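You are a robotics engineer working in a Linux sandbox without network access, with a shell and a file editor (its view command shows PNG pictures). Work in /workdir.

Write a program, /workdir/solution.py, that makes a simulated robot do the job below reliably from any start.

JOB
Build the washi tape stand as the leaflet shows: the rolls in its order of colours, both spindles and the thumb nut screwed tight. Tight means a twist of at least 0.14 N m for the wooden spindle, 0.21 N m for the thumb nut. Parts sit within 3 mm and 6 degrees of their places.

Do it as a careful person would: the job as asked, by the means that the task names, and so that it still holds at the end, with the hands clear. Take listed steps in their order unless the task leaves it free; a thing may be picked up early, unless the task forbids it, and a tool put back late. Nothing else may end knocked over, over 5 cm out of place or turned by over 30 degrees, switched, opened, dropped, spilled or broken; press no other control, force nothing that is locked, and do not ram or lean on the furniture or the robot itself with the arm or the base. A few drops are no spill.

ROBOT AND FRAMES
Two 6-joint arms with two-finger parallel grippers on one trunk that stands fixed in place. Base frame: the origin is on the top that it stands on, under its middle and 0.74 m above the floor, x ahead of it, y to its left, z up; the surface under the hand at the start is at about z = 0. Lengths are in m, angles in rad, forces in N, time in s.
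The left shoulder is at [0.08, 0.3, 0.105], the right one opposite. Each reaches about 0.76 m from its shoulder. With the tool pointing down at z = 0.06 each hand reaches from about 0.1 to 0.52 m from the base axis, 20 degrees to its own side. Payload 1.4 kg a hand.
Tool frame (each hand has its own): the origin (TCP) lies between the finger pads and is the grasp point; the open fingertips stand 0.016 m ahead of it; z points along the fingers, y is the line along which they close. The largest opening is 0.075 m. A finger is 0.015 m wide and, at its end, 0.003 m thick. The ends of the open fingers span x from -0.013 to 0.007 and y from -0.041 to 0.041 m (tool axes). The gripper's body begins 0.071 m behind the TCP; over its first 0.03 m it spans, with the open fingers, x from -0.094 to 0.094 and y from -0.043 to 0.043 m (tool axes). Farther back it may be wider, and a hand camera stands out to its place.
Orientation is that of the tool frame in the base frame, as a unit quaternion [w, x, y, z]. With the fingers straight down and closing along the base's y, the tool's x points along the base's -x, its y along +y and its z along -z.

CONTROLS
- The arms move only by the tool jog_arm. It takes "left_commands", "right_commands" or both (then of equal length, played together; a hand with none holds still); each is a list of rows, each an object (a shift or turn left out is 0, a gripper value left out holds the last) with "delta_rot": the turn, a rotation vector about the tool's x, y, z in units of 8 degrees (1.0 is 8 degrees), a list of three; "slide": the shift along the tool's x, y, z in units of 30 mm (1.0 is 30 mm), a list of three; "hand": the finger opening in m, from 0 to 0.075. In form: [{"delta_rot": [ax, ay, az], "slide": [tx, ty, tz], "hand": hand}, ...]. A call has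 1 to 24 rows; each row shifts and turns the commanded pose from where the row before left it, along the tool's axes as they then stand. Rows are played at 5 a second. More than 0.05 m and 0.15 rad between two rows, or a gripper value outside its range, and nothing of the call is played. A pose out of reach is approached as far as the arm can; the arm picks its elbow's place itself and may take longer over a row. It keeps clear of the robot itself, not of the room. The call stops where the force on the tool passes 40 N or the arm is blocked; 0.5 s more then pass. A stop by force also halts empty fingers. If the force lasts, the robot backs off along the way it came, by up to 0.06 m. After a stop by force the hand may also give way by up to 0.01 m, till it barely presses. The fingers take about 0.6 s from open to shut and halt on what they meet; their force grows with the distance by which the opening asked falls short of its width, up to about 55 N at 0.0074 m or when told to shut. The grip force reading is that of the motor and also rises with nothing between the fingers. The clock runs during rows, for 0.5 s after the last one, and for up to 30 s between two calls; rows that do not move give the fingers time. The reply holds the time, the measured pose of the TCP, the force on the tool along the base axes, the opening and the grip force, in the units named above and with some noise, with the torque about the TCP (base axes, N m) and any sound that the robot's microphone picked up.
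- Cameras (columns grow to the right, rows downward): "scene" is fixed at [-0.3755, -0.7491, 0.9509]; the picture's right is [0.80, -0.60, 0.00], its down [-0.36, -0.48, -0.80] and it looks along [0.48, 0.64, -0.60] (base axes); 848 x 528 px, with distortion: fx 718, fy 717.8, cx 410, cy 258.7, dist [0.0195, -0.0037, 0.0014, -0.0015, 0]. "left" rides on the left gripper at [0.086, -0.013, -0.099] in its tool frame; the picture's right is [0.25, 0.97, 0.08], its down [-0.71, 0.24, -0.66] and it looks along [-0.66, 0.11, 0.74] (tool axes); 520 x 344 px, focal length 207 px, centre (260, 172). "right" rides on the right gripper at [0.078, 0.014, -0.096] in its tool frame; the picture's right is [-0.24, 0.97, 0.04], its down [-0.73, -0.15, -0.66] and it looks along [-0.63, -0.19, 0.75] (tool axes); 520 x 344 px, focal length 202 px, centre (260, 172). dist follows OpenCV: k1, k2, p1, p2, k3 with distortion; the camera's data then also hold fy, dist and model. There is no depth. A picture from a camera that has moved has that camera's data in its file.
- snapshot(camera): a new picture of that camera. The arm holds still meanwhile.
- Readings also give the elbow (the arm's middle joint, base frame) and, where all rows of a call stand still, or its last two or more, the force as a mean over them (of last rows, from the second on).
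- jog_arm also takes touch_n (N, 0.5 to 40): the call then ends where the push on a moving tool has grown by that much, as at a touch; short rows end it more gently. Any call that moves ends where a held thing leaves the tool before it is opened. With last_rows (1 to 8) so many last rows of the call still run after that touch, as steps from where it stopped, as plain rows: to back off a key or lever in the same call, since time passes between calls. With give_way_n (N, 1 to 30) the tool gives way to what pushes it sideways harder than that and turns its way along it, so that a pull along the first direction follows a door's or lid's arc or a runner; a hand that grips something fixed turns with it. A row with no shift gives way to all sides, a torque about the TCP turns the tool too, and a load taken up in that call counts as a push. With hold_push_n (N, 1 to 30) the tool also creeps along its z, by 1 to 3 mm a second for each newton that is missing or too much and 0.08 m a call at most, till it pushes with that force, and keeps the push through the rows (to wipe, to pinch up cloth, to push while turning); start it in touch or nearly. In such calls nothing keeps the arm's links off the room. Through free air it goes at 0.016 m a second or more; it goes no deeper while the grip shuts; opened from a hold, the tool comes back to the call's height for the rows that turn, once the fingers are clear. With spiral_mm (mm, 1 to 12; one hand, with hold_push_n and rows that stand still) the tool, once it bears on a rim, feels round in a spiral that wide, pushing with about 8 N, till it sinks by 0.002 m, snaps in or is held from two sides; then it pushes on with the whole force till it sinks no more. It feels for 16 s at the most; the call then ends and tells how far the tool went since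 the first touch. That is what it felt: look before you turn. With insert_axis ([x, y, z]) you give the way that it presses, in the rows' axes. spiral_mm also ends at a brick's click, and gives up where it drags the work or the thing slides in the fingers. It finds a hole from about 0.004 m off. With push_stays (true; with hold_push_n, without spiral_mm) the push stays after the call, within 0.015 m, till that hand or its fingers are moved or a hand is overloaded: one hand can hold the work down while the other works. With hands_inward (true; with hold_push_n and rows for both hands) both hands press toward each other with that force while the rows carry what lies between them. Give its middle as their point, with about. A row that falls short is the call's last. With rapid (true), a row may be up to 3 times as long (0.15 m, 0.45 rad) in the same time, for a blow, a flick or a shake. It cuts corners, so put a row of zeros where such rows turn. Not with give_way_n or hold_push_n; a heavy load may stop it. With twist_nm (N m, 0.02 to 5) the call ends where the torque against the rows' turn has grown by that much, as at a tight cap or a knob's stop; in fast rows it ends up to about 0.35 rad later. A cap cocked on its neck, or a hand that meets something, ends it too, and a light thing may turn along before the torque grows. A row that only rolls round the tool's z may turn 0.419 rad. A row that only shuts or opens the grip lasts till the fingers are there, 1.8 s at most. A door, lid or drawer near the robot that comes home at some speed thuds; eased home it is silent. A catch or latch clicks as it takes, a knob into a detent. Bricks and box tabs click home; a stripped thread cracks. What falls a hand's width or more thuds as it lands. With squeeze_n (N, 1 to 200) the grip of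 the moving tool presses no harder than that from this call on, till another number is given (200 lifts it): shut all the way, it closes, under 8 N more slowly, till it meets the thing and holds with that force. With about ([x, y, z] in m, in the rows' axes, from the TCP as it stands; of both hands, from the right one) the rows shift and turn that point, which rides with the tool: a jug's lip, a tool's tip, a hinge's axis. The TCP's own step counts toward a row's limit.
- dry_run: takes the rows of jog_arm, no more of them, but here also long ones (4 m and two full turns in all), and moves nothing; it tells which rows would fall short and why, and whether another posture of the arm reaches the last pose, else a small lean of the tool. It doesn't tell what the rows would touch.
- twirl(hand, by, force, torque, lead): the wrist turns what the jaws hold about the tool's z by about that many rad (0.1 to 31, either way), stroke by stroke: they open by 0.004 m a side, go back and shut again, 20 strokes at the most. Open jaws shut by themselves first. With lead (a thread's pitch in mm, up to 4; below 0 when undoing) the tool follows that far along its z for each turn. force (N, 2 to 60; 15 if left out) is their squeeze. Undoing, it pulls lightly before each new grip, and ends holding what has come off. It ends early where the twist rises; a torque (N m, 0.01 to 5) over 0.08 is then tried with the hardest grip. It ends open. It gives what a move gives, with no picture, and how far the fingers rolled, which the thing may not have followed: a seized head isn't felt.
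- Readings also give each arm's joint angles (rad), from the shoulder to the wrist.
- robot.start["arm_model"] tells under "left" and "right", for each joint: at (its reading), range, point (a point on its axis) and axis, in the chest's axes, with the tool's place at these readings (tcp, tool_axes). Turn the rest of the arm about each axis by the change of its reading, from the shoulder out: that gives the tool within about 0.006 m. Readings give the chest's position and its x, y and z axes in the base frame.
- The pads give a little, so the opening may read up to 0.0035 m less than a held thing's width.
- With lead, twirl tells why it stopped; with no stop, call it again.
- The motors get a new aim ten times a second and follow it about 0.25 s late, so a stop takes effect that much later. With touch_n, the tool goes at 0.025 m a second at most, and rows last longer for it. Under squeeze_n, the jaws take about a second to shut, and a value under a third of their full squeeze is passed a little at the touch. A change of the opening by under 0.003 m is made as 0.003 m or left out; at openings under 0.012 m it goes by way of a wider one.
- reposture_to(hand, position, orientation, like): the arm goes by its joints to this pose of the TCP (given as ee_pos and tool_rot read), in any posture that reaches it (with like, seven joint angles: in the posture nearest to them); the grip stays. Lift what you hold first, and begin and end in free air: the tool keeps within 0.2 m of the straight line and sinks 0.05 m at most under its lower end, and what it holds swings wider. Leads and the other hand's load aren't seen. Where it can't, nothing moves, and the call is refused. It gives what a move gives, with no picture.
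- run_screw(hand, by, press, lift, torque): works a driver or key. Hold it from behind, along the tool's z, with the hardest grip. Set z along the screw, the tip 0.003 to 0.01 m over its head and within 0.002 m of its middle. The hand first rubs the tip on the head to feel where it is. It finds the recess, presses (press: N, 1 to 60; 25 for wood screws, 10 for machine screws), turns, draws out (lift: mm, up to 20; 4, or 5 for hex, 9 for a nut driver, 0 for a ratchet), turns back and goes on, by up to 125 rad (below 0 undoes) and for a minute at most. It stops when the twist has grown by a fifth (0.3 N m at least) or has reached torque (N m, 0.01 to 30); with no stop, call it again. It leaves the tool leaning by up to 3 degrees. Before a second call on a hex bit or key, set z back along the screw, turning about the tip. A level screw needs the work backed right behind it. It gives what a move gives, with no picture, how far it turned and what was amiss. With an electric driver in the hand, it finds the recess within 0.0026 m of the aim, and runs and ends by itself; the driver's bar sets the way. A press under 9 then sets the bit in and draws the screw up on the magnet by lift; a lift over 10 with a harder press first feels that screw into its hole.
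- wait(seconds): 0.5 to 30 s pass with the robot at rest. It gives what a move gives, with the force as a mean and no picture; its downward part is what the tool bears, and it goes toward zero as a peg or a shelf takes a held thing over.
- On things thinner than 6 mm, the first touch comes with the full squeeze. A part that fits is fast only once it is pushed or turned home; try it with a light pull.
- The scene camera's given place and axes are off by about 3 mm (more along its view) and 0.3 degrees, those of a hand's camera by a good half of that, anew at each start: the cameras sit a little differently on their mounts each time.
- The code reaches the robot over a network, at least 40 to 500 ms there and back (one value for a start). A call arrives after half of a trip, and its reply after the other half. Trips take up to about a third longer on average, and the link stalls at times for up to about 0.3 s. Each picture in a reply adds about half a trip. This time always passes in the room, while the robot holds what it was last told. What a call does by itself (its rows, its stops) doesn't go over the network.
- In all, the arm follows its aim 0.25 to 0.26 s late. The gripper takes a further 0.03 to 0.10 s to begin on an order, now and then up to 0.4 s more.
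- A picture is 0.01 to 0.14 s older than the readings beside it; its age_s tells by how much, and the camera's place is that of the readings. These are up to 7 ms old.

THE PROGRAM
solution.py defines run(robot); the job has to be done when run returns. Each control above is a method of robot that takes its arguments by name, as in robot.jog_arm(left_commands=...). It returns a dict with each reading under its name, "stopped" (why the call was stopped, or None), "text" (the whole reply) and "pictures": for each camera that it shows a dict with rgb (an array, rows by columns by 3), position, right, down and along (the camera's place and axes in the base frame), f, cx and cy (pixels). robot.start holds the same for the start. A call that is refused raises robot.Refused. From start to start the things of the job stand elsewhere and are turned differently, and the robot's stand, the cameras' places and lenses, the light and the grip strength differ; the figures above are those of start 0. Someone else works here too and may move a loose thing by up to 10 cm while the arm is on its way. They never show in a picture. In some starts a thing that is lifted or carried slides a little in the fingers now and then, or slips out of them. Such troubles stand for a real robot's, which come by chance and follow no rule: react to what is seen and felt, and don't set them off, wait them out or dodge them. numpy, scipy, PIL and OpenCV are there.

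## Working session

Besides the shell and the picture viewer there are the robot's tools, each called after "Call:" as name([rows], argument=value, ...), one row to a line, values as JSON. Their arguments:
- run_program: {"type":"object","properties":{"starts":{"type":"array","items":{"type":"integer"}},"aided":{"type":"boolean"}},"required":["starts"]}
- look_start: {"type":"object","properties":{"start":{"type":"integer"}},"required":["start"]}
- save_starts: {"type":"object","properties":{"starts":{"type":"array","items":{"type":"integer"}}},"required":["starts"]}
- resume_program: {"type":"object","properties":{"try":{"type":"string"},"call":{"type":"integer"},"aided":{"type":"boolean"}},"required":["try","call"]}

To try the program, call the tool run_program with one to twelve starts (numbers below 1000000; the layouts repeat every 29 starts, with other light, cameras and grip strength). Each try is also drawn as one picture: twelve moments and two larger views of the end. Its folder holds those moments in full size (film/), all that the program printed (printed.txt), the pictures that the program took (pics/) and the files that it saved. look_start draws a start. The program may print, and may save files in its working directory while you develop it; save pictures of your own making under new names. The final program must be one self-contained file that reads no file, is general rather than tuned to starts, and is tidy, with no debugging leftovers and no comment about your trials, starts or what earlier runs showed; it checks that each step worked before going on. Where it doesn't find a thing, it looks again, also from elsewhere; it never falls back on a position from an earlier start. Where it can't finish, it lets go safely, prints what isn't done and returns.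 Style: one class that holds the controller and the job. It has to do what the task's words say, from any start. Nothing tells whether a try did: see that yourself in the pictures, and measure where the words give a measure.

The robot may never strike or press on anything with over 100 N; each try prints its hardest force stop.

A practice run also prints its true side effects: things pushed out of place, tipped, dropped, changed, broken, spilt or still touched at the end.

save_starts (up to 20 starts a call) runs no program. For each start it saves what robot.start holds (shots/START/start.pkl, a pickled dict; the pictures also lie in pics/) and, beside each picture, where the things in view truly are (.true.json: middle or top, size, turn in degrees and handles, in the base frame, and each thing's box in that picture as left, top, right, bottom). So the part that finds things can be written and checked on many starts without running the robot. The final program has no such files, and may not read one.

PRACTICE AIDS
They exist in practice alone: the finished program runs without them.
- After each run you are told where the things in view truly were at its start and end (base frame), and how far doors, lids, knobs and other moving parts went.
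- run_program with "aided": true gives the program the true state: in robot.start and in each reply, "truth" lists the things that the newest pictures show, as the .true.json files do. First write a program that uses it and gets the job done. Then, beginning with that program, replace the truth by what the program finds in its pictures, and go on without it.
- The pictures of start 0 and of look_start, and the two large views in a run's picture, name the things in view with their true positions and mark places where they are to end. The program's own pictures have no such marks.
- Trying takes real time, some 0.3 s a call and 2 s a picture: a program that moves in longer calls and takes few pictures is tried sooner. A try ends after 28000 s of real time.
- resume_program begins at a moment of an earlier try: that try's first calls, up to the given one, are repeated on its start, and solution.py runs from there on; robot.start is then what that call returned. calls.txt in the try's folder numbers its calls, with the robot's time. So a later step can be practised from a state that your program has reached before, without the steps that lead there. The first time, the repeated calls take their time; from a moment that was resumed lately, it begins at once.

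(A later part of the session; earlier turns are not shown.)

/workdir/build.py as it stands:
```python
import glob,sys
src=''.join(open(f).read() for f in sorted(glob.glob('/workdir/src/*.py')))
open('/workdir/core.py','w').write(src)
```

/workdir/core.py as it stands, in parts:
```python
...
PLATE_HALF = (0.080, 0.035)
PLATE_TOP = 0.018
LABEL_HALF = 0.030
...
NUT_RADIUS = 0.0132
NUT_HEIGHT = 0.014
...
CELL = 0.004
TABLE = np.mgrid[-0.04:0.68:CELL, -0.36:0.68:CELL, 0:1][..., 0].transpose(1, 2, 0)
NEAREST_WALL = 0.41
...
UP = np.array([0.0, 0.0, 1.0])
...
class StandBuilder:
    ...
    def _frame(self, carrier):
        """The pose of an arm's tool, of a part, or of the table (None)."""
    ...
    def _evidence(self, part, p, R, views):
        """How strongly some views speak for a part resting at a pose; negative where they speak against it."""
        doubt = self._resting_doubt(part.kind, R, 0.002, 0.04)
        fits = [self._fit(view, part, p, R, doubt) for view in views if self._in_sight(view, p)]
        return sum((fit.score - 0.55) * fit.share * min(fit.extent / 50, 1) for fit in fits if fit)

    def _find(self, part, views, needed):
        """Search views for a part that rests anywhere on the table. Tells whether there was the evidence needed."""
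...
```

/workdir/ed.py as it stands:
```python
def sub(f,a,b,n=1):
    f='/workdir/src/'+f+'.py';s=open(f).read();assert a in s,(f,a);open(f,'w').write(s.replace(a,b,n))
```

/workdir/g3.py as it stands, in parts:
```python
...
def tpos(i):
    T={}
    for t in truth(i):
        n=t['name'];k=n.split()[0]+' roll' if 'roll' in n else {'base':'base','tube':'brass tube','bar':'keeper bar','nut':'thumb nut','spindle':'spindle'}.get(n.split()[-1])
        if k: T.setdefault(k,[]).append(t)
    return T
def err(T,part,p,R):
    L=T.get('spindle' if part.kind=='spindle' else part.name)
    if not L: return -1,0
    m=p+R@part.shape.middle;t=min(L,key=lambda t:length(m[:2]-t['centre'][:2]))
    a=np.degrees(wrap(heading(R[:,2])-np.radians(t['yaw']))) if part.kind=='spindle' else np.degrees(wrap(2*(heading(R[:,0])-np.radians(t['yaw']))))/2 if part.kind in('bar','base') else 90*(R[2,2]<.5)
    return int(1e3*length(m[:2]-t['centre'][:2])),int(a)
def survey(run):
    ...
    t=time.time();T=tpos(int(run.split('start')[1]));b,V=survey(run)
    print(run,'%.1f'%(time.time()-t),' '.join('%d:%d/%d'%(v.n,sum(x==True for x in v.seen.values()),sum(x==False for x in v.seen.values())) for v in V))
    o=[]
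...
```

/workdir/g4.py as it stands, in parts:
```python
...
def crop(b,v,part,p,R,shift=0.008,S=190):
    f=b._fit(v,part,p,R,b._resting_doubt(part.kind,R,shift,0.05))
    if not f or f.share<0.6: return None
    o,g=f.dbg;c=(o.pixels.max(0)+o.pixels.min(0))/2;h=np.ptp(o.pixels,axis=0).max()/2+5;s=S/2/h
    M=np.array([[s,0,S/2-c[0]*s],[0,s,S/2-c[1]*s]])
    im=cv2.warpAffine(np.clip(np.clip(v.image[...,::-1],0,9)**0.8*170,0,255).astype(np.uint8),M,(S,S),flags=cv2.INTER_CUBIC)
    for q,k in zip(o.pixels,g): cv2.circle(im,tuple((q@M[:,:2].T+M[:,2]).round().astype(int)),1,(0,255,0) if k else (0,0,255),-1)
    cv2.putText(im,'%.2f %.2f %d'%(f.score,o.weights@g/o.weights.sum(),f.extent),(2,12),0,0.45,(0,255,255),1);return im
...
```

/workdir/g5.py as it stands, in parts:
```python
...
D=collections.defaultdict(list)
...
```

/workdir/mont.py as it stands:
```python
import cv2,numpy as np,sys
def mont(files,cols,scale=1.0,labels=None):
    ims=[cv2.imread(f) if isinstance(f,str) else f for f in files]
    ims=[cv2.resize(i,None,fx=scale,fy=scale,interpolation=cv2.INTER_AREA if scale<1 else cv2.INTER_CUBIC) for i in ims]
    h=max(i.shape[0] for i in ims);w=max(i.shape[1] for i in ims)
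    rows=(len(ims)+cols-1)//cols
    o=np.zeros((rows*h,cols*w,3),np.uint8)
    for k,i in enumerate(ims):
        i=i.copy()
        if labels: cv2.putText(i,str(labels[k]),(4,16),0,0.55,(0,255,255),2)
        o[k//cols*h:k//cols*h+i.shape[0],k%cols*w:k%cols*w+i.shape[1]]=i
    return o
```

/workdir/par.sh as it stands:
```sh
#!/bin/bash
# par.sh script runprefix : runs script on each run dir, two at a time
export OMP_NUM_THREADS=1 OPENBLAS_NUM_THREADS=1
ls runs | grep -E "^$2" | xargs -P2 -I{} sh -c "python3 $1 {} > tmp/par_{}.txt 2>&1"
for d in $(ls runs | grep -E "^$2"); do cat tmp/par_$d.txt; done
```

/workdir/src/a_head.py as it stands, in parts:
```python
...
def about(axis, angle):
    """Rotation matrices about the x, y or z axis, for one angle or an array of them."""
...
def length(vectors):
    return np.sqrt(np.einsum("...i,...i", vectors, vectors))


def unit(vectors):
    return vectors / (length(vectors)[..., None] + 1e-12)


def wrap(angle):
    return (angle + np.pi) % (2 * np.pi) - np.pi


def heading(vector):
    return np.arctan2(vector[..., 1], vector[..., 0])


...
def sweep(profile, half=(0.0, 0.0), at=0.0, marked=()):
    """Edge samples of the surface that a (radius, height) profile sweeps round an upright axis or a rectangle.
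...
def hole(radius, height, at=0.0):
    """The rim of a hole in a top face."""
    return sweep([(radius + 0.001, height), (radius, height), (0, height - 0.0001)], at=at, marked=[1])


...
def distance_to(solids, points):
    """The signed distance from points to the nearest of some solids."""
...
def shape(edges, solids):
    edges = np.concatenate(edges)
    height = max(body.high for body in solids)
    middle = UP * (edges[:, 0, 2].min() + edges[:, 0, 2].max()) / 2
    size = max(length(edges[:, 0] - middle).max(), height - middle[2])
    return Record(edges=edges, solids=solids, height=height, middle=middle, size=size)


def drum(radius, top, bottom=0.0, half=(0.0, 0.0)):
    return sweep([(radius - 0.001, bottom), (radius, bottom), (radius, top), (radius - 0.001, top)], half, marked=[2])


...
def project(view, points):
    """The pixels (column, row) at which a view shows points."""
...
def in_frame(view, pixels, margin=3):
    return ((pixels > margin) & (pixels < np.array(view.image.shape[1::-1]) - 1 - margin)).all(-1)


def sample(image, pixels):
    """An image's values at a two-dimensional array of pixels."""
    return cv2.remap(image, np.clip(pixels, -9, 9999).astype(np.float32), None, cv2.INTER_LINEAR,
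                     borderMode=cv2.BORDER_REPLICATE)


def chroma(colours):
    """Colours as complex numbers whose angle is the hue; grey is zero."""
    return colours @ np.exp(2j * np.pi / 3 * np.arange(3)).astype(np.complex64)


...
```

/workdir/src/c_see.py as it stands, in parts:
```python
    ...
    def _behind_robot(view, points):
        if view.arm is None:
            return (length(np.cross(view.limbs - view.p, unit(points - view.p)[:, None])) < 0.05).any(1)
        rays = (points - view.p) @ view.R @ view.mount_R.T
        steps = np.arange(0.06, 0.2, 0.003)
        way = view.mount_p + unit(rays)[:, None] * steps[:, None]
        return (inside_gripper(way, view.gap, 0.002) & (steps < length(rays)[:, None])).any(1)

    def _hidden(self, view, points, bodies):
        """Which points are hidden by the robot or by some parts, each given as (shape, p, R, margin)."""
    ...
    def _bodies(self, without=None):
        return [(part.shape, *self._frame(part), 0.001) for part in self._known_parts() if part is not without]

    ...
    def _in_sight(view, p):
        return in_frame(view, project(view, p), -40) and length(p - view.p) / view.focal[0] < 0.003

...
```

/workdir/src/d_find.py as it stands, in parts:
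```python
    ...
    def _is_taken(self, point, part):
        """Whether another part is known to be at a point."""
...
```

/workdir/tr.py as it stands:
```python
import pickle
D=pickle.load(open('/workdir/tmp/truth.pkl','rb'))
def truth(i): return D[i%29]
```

View /workdir/tmp/m1.jpg

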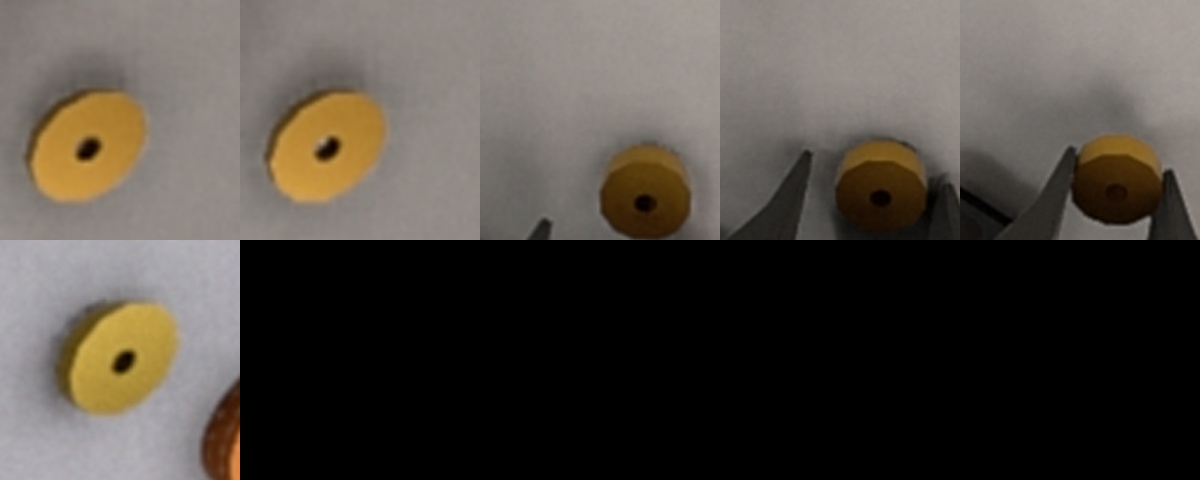

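```bash
cd /workdir && export OMP_NUM_THREADS=1 OPENBLAS_NUM_THREADS=1 && python3 - <<'E'
from ed import sub
from tr import D
print(set((t['name'],t['tilt'],tuple(t['size'])) for k in D for t in D[k] if any(w in t['name'] for w in('nut','tube','bar','red d'))))
sub('a_head',"GAMMA = 2.2","GAMMA = 1.6")
sub('c_see',"[0.18, 0.4, 0.07]","[0.23, 0.48, 0.09]")
sub('a_head',"hole(0.015, ROLL","hole(0.0144, ROLL")
sub('a_head',"drum(NUT_RADIUS, NUT_HEIGHT)","drum(NUT_RADIUS, NUT_HEIGHT, 0.004)")
sub('a_head',"""    edges = drum(0, PLATE_TOP, 0.003, PLATE_HALF)
    by_label = np.abs(edges[:, 0, 0]) < LABEL_HALF + 0.002
    edges[by_label, 4] = 0
    return edges[~by_label | (edges[:, 0, 2] > 0.01)]
""","""    edges = drum(0, PLATE_TOP - 0.0003, 0.0033, np.subtract(PLATE_HALF, 0.0003), marked=())
    return edges[(np.abs(edges[:, 0, 0]) > LABEL_HALF + 0.002) | (edges[:, 0, 2] > 0.01)]
""")
sub('a_head',"half=(0.0, 0.0)):\n    return sweep([(radius - 0.001, bottom)","half=(0.0, 0.0), marked=(2,)):\n    return sweep([(radius - 0.001, bottom)")
sub('a_head',"half, marked=[2])","half, marked=marked)")
sub('c_see',"""        return np.where(outline.silhouette, np.minimum(np.hypot(light, tint), 5 * tint) if part.colour else -light, light)
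""","""        return np.where(outline.silhouette, np.minimum(np.hypot(light, tint), 5 * tint) if part.colour else -light,
                        np.abs(light) if part.colour == "brass" else light)
""")
E
python3 build.py; python3 g5.py 1.6 | grep -E "nut|base|roll"
```

```text
{('red dotty washi roll', 0, (0.044, 0.043, 0.015)), ('thumb nut', 0, (0.028, 0.028, 0.014)), ('keeper bar', 0, (0.13, 0.028, 0.01)), ('brass tube', 0, (0.014, 0.014, 0.065))}
('base', 100, -1, True) n 25337 ok 0.93 | -0.42px sd 0.31 (0.8) | -0.22px sd 0.29 (1.1) | -0.31px sd 0.25 (1.7) 
('nut', 3, 14, False) n 6246 ok 0.98 | -0.40px sd 0.38 (0.7) | -0.06px sd 0.18 (1.1) | -0.03px sd 0.17 (1.7) 
('nut', 13, -1, True) n 3949 ok 0.94 | 0.12px sd 0.34 (0.7) | 0.00px sd 0.40 (1.1) | -0.05px sd 0.23 (1.7) 
('nut', 13, 14, False) n 2917 ok 0.76 | 0.69px sd 0.37 (0.7) | 0.55px sd 0.23 (1.1) | 0.32px sd 0.24 (1.7) 
('nut', 13, 14, True) n 3273 ok 0.99 | 0.31px sd 0.23 (0.8) | 0.18px sd 0.30 (1.1) | -0.09px sd 0.21 (1.7) 
('roll', 14, 15, False) n 49831 ok 1.00 | -0.14px sd 0.28 (0.8) | 0.13px sd 0.22 (1.1) | 0.37px sd 0.28 (1.7) 
('roll', 22, -1, True) n 10316 ok 0.98 | -0.12px sd 0.20 (0.8) | -0.08px sd 0.22 (1.1) | -0.03px sd 0.25 (1.7) 
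('roll', 22, 0, True) n 23787 ok 0.96 | -0.20px sd 0.22 (0.7) | -0.22px sd 0.21 (1.2) | -0.17px sd 0.19 (1.7) 
('roll', 22, 15, False) n 23400 ok 0.82 | 0.04px sd 0.22 (0.8) | 0.08px sd 0.18 (1.1) | 0.07px sd 0.27 (1.7) 
('roll', 22, 15, True) n 25930 ok 1.00 | -0.14px sd 0.22 (0.8) | -0.14px sd 0.18 (1.1) | -0.01px sd 0.17 (1.7) 
```

```bash
cd /workdir && export OMP_NUM_THREADS=1 OPENBLAS_NUM_THREADS=1 && python3 - <<'E'
from ed import sub
sub('a_head',"NUT_RADIUS = 0.0132","NUT_RADIUS = 0.0136")
sub('a_head',"hole(0.0028, NUT","hole(0.0029, NUT")
sub('a_head',"width=0.0265","width=0.0275")
E
python3 build.py; python3 - <<'E'
s=open('g3.py').read()
a=s.index("    o=[]")
s=s[:a]+'''    o=[];E=[]
    for part in b.parts:
        if part.p is not None:
            e=b._evidence(part,part.p,part.R,V);E.append(err(T,part,part.p,part.R)[0])
            if e>0.5: o.append('%.1f'%e);continue
        b._find(part,V,0.3);C=[(e,*err(T,part,f.p,f.R)) for e,f,_ in b.debug]
        g=max([c for c in C if c[1]<20 and abs(c[2])<15],default=(0,0,0));f=max([c for c in C if not(c[1]<20 and abs(c[2])<15)],default=None)
        o.append('%s %.1f(%d,%d)'%(part.name[:4],*g)+(' F%.1f(%d,%d)'%f if f and f[0]>0 else ''))
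    print('   ','%.1f'%(time.time()-t),max(E),' '.join(o))
'''
s=s.replace("' '.join('%d:%d/%d'%(v.n,sum(x==True for x in v.seen.values()),sum(x==False for x in v.seen.values())) for v in V))","[v.n for v in V[:3]],[(k,n) for k,v in enumerate(V) for n,x in v.seen.items() if x==False],end='')")
open('g3.py','w').write(s)
E
./par.sh g3.py 016 | cut -c10-
```

```text
start100 1.6 [8, 8, 8] []    18.1 3 base 3.6(2,0) 2.5 3.1 1.9 1.8 2.8 2.5 2.3 2.8 keep 2.5(2,0) spin 2.2(2,0) F1.5(12,-179) spin 1.7(1,0) F1.1(10,-179) bras 1.6(2,0) thum 1.8(1,0)
start101 1.6 [6, 7, 7] []    15.7 7 base 1.8(4,0) 2.7 3.6 1.2 1.8 1.6 2.5 1.0 2.4 keep 1.6(3,0) spin 1.4(5,0) F1.1(9,179) spin 0.7(3,0) F0.4(216,75) bras 1.1(4,0) thum 0.7(6,0)
start102 1.2 [6, 6, 6] [(11, 'blue roll')]    17.3 5 base 2.1(3,0) F0.2(21,0) 1.5 1.4 2.2 blue 0.3(3,0) 1.4 1.8 1.7 3.2 keep 1.6(2,0) spin 1.4(4,1) F0.9(7,175) spin 1.0(4,0) F0.9(13,-179) bras 1.3(3,0) F0.4(585,90) thum -0.6(3,0)
start103 1.2 [8, 8, 8] []    14.9 6 base 3.5(5,0) 2.3 3.2 3.4 1.5 3.2 2.0 2.6 2.6 keep 1.1(6,-1) spin 2.1(4,0) F1.4(7,179) spin 1.4(5,-2) F0.9(16,179) bras 0.6(3,0) thum 0.6(4,0)
start104 1.2 [7, 8, 8] []    18.8 1 base 2.1(1,0) 3.2 0.9 3.0 1.2 3.4 1.9 1.9 3.3 keep 1.5(0,0) spin 1.7(0,0) F1.3(11,179) spin 1.7(1,0) F1.2(10,-179) bras 1.3(0,0) thum 1.7(1,0)
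start105 1.2 [4, 7, 7] []    13.4 7 base 3.0(6,0) 2.3 1.7 2.3 1.5 2.7 1.9 2.0 2.1 keep 1.9(6,0) spin 1.2(8,0) F0.9(14,-179) spin 1.1(6,0) F0.7(8,-179) bras 1.7(5,0) thum 0.8(4,0)
start106 1.8 [2, 4, 5] []    18.4 3 base 2.8(2,0) 2.6 1.5 1.3 1.7 2.4 1.9 2.9 2.2 keep 2.2(1,0) spin 1.8(3,0) F1.1(10,-179) spin 1.3(3,0) F0.9(11,-177) bras 2.3(3,0) thum 1.6(3,0)
start107 1.4 [5, 8, 8] []    17.8 6 base 2.9(4,0) 1.8 2.5 2.1 2.3 2.3 2.1 2.5 2.2 keep 1.6(5,0) F0.4(25,0) spin 1.0(5,0) F0.7(5,-179) spin 0.7(4,1) F0.6(104,-23) bras 1.2(4,0) thum 1.4(4,0)
start108 1.4 [7, 7, 8] [(2, 'pink roll')]    16.3 3 base 2.9(2,0) 1.6 2.6 2.3 2.6 1.8 1.4 2.0 2.0 keep 2.9(3,0) spin 2.1(2,0) F1.5(7,179) spin 2.0(2,0) F1.4(9,-179) bras 2.2(3,0) thum 1.3(2,0)
start109 1.2 [8, 8, 8] [(1, 'pink roll'), (2, 'pink roll'), (3, 'pink roll'), (4, 'pink roll'), (5, 'pink roll')]    17.7 2 base 3.0(1,0) 1.7 2.2 2.3 2.3 3.0 1.9 1.9 pink -1.6(1,0) keep 1.7(1,0) spin 2.2(0,0) F1.5(10,179) spin 2.0(1,0) F1.2(9,-179) bras 0.6(1,0) thum 1.6(0,0)
start110 1.5 [5, 7, 7] []    21.4 5 base 3.2(5,0) 2.5 2.5 3.3 2.4 2.3 1.2 2.2 1.6 keep 2.5(4,0) spin 1.8(5,0) F1.1(7,179) spin 1.6(4,0) F1.1(16,-179) bras 1.5(3,0) thum 0.5(4,0)
start111 1.4 [6, 6, 6] [(11, 'teal roll')]    14.8 5 base 1.5(3,0) 0.9 0.6 1.5 1.5 1.4 2.4 2.2 2.2 keep 1.0(4,0) spin 1.1(2,0) F0.8(8,178) spin 0.7(3,0) F0.4(12,179) bras 1.4(4,0) thum 1.0(4,0)
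```

```bash
cd /workdir && export OMP_NUM_THREADS=1 OPENBLAS_NUM_THREADS=1 && cat > g7.py <<'E'
from g4 import *
ims=[]
for st,n,false in eval(sys.argv[1]):
    b,V=survey(glob.glob(f'runs/*_start{st}')[-1]);T=tpos(st)
    part=[p for p in b.parts if p.name==n][0]
    for o in b.parts:
        if o is part: break
        if o.p is None and (false or o.kind in('base',)): b._find(o,V,0.3)
    b._find(part,V,9)
    C=[c for c in b.debug if (err(T,part,c[1].p,c[1].R)[0]>20)==false]
    e,f,_=max(C,key=lambda c:c[0]);print(st,n,e,f.p,f.R[:,2])
    for v in V:
        if b._in_sight(v,f.p):
            im=crop(b,v,part,f.p,f.R,0.002,150)
            if im is not None: ims.append(im)
    ims.append(0*ims[-1])
cv2.imwrite('tmp/m1.jpg',mont(ims,10))
E
python3 g7.py "[(109,'pink roll',False),(102,'thumb nut',False),(110,'thumb nut',False),(107,'spindle 2',True),(102,'brass tube',True),(103,'brass tube',False),(109,'brass tube',False)]"
```

```text
109 pink roll -1.5571544806267852 [ 0.38 -0.07  0.  ] [0. 0. 1.]
102 thumb nut -0.5581450518034896 [ 0.22  0.16 -0.  ] [-0. -0.  1.]
110 thumb nut 0.4580328124751285 [ 0.32 -0.1  -0.  ] [-0. -0.  1.]
107 spindle 2 0.618673184308833 [0.21 0.27 0.01] [-0.77  0.63  0.  ]
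102 brass tube 0.3840174007973051 [ 0.57 -0.23  0.01] [0.26 0.96 0.  ]
103 brass tube 0.552475706668059 [ 0.29 -0.12  0.  ] [-0.  0.  1.]
109 brass tube 0.6300940848056498 [ 0.3  -0.01 -0.  ] [ 0. -0.  1.]
```

View /workdir/tmp/m1.jpg

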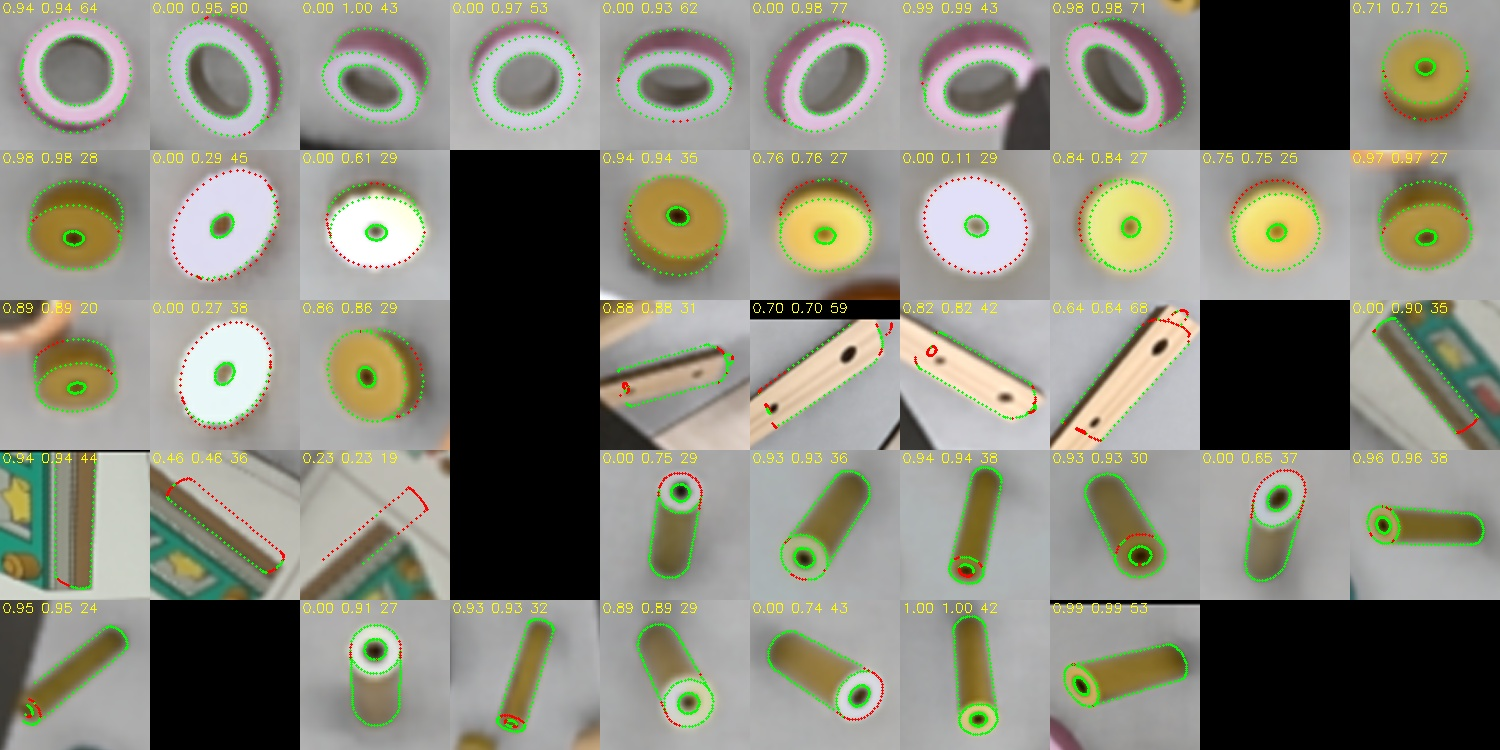

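```bash
cd /workdir && export OMP_NUM_THREADS=1 OPENBLAS_NUM_THREADS=1 && python3 - <<'E'
from ed import sub
sub('c_see',"""        view.tints = chroma(view.image)
""","""        view.tints = chroma(view.image)
        view.glare = cv2.GaussianBlur(np.float32(picture["rgb"].max(2) > 244), (0, 0), 0.8)
""")
sub('c_see',"The picture in two channels: its brightness, and how much it has of a colour.","The picture in three channels: its brightness, how much it has of a colour, and where glare hides that.")
sub('c_see',"0.09]), tint]","0.09]), tint, view.glare]")
sub('c_see',"light, tint = step[..., 0], step[..., 1]","light, tint = step[..., 0], np.maximum(step[..., 1], 0.3 * step[..., 2] - 0.003)")
sub('c_see',"""        colours = sample(view.image, pixels[None])[0]
""","""        colours = sample(view.image, pixels[None])[sample(view.glare, pixels[None]) < 0.2]
        if len(colours) < 0.1 * len(pixels):
            return part.colour in ("brass", "wood")
""")
sub('c_see','''        low, high = {"wood": (0.12, 0.55), "brass": (0.2, 1.0)}.get(part.colour, (0.1, 1.0))
''','')
sub('c_see',"and low < saturation < high","and saturation > 0.1")
sub('d_find',"sum((fit.score - 0.55) *","sum(max(fit.score - 0.55, -0.4) *")
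sub('d_find',"""                    if repeats < 3 and not self._is_taken(middle, part):""","""                    if repeats < 3 and not self._is_taken(middle * [1, 1, 0] + 0.005 * UP, part):""")
sub('d_find',"- 0.01) < 0.004","- 0.01) < 0.006")
E
cat >> src/d_find.py <<'E'

    def _read_label(self, views):
        """Turn the base's frame so that its label faces -y. Tells whether the views show on which side that is."""
        p, R = self._frame(self.base)
        along = np.linspace(-0.07, 0.07, 57)
        on_label, off_label = np.abs(along) < LABEL_HALF - 0.003, np.abs(along) > LABEL_HALF + 0.005
        vote = 0.0
        for view in views:
            side = np.sign((view.p - p) @ R[:, 1])
            points = p + np.c_[along, 0 * along + side * (PLATE_HALF[1] + 0.0005), 0 * along + 0.0105] @ R.T
            shown = ~self._hidden(view, points, self._bodies(self.base))
            if min(shown[on_label].sum(), shown[off_label].sum()) > 8:
                brightness = sample(view.image, project(view, points)[None])[0].mean(1)
                contrast = np.median(brightness[shown & on_label]) - np.median(brightness[shown & off_label])
                ray = view.p - points.mean(0)
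                height = 0.012 * view.focal[0] * abs(ray @ R[:, 1]) / (ray @ ray)
                vote += side * np.clip(height - 2.5, 0, 3) * np.clip(contrast / 0.07 - 1, -1, 2)
                self.debug.append((int(side), round(height, 1), round(float(contrast), 2)))
        if vote > 0:
            self.base.R = R @ about("z", np.pi)
        return abs(vote) > 2.5

    def _map_table(self, views):
        """Find where the table is bare but for the kit, and from that where the leaflets stand."""
        seen, plain = np.zeros((2, *TABLE.shape[:2]))
        for view in views:
            pixels = project(view, TABLE)
            weight = (unit(view.p - TABLE)[..., 2] > 0.45) * in_frame(view, pixels) * view.focal[0] / length(TABLE - view.p)
            if view.arm:
                weight *= sample(self.cameras[view.arm.name].clear, pixels)
            else:
                weight *= [~self._behind_robot(view, row) for row in TABLE]
            smooth = cv2.GaussianBlur(view.image, (0, 0), 0.8)
            brightness = smooth.mean(2)
            rough = cv2.morphologyEx(brightness, cv2.MORPH_GRADIENT, np.ones((5, 5))) > 0.11 * brightness
            odd = rough | (np.abs(chroma(smooth)) > 0.09 * brightness) | (brightness < 0.5)
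            seen += weight
            plain += weight * sample(np.float32(~odd), pixels)
        bare = (plain > 0.5 * seen) | (self._room(TABLE) < 0.014)
        bare = cv2.morphologyEx(np.uint8(bare), cv2.MORPH_OPEN, cv2.getStructuringElement(cv2.MORPH_ELLIPSE, (7, 7)))
        regions = cv2.connectedComponents(bare)[1]
        self.bare = regions == np.bincount(regions[(self._room(TABLE) < 0.01) & (bare > 0)], minlength=1).argmax()
        far = TABLE[:, 0, 0] > NEAREST_WALL
        open_ahead = cv2.morphologyEx(np.uint8(self.bare), cv2.MORPH_CLOSE, np.ones((9, 9)))[far]
        self.wall = NEAREST_WALL + CELL * np.cumprod(open_ahead, 0).sum(0)

    def _room(self, points, without=None):
        """How far points on the table are from the nearest part."""
        return np.min([distance_to(body.solids, (points + 0.007 * UP - p) @ R) for body, p, R, _ in self._bodies(without)], 0)
E
python3 build.py; cat > g8.py <<'E'
from g3 import *
run='runs/'+sys.argv[1];st=int(run.split('start')[1]);T=tpos(st);b,V=survey(run);o=[]
for part in b.parts:
    if part.p is None or b._evidence(part,part.p,part.R,V)<0.5:
        ok=b._find(part,V,0.3);o.append('%s %.1f %s'%(part.name[:4],max([c[0] for c in b.debug]+[0]),err(T,part,part.p,part.R) if ok else None))
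b.debug=[];ok=b._read_label(V);t=time.time();b._map_table(V)
print(st,' '.join(o),ok,int(np.degrees(wrap(heading(b.base.R[:,0])-np.radians(T['base'][0]['yaw'])))),[(s,float(h),c) for s,h,c in b.debug if h>2.5],'%.1f'%(time.time()-t))
im=np.clip(sample(V[0].image,project(V[0],TABLE))[...,::-1]*150,0,255).astype(np.uint8);im[b.bare,1]=np.minimum(im[b.bare,1].astype(int)+40,255)
im[np.minimum(((b.wall-TABLE[0,0,0])/CELL).astype(int),len(im)-1),np.arange(im.shape[1])]=(0,0,255)
cv2.imwrite(f'tmp/map_{st}.png',im[::-1,::-1])
b.robot=None;pickle.dump(b,open(f'tmp/b_{st}.pkl','wb'))
E
./par.sh g8.py 016; python3 -c "
from mont import *;import glob
cv2.imwrite('tmp/m1.jpg',mont(sorted(glob.glob('tmp/map_*.png')),4,1.5,range(100,112)))"
```

```text
100 base 3.6 (2, 0) keep 2.5 (3, 0) spin 2.2 (2, 0) spin 1.7 (1, 0) bras 1.7 (2, 0) thum 1.8 (1, 0) True 0 [(1, 4.7, 0.01), (1, 3.8, 0.01), (1, 4.8, 0.01)] 0.3
101 base 1.9 (5, 0) keep 1.5 (5, 0) spin 1.4 (6, 0) spin 0.7 (3, 0) bras 1.0 (4, 0) thum 0.7 (6, 0) False 0 [] 0.3
102 base 2.1 (3, 0) blue 0.3 (3, 0) keep 1.6 (4, 0) spin 1.5 (5, 1) spin 1.0 (5, -1) bras 1.3 (3, 0) thum 1.0 (3, 0) False 179 [] 0.3
103 base 3.6 (4, 0) keep 3.0 (6, 0) spin 2.1 (4, 0) spin 1.4 (6, 0) bras 1.8 (3, 0) thum 1.5 (4, 0) True 0 [(1, 3.6, 0.14), (1, 3.0, 0.23), (1, 4.0, 0.29)] 0.3
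104 base 2.1 (1, 0) keep 1.5 (0, 0) spin 1.7 (0, 0) spin 1.7 (1, 0) bras 1.3 (0, 0) thum 1.7 (1, 0) False 179 [] 0.3
105 base 3.0 (6, 0) keep 1.9 (6, 0) spin 1.2 (8, 0) spin 1.1 (8, 0) bras 1.7 (5, 0) thum 0.8 (4, 0) True 0 [(1, 5.0, -0.05), (1, 3.2, 0.22), (1, 4.2, 0.28), (1, 2.9, 0.14), (1, 4.1, 0.26), (1, 3.7, 0.26), (1, 3.5, 0.15)] 0.3
106 base 2.7 (3, 0) keep 2.3 (1, 0) spin 1.8 (3, 0) spin 1.2 (3, -1) bras 2.3 (3, 0) thum 2.3 (3, 0) True 0 [(1, 2.9, 0.3), (1, 2.7, 0.3), (1, 2.8, 0.27), (1, 5.3, 0.34)] 0.3
107 base 2.9 (4, 0) keep 1.6 (5, 0) spin 1.1 (5, 0) spin 0.7 (4, 1) bras 1.7 (4, 0) thum 1.4 (4, 0) True 0 [(1, 3.8, -0.03), (1, 3.8, -0.0), (1, 3.3, 0.02)] 0.3
108 base 2.9 (3, 0) keep 2.9 (3, 0) spin 2.1 (3, 0) spin 2.0 (3, 0) bras 2.5 (3, 0) thum 1.3 (2, 0) True 0 [(-1, 3.2, 0.37), (-1, 3.9, 0.35), (-1, 3.8, 0.39)] 0.3
109 base 3.0 (1, 0) keep 1.9 (1, 0) spin 2.1 (0, 0) spin 1.9 (2, 0) bras 1.9 (1, 0) thum 1.6 (1, 0) True 0 [(1, 4.1, 0.01), (1, 3.9, 0.01), (-1, 3.4, 0.49), (-1, 4.4, 0.35)] 0.2
110 base 3.2 (5, 0) keep 2.5 (4, 0) spin 1.8 (4, 0) spin 1.6 (3, 0) bras 1.5 (3, 0) thum 1.9 (4, 0) True 0 [(1, 4.1, -0.01), (1, 4.0, 0.0), (-1, 4.2, 0.6), (-1, 4.1, 0.47), (-1, 3.9, 0.39)] 0.3
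111 base 1.5 (2, 0) keep 1.0 (4, 0) spin 1.0 (1, 0) spin 0.6 (5, 0) bras 1.4 (3, 0) thum 1.5 (3, 0) True 0 [(1, 5.1, 0.36)] 0.3
```

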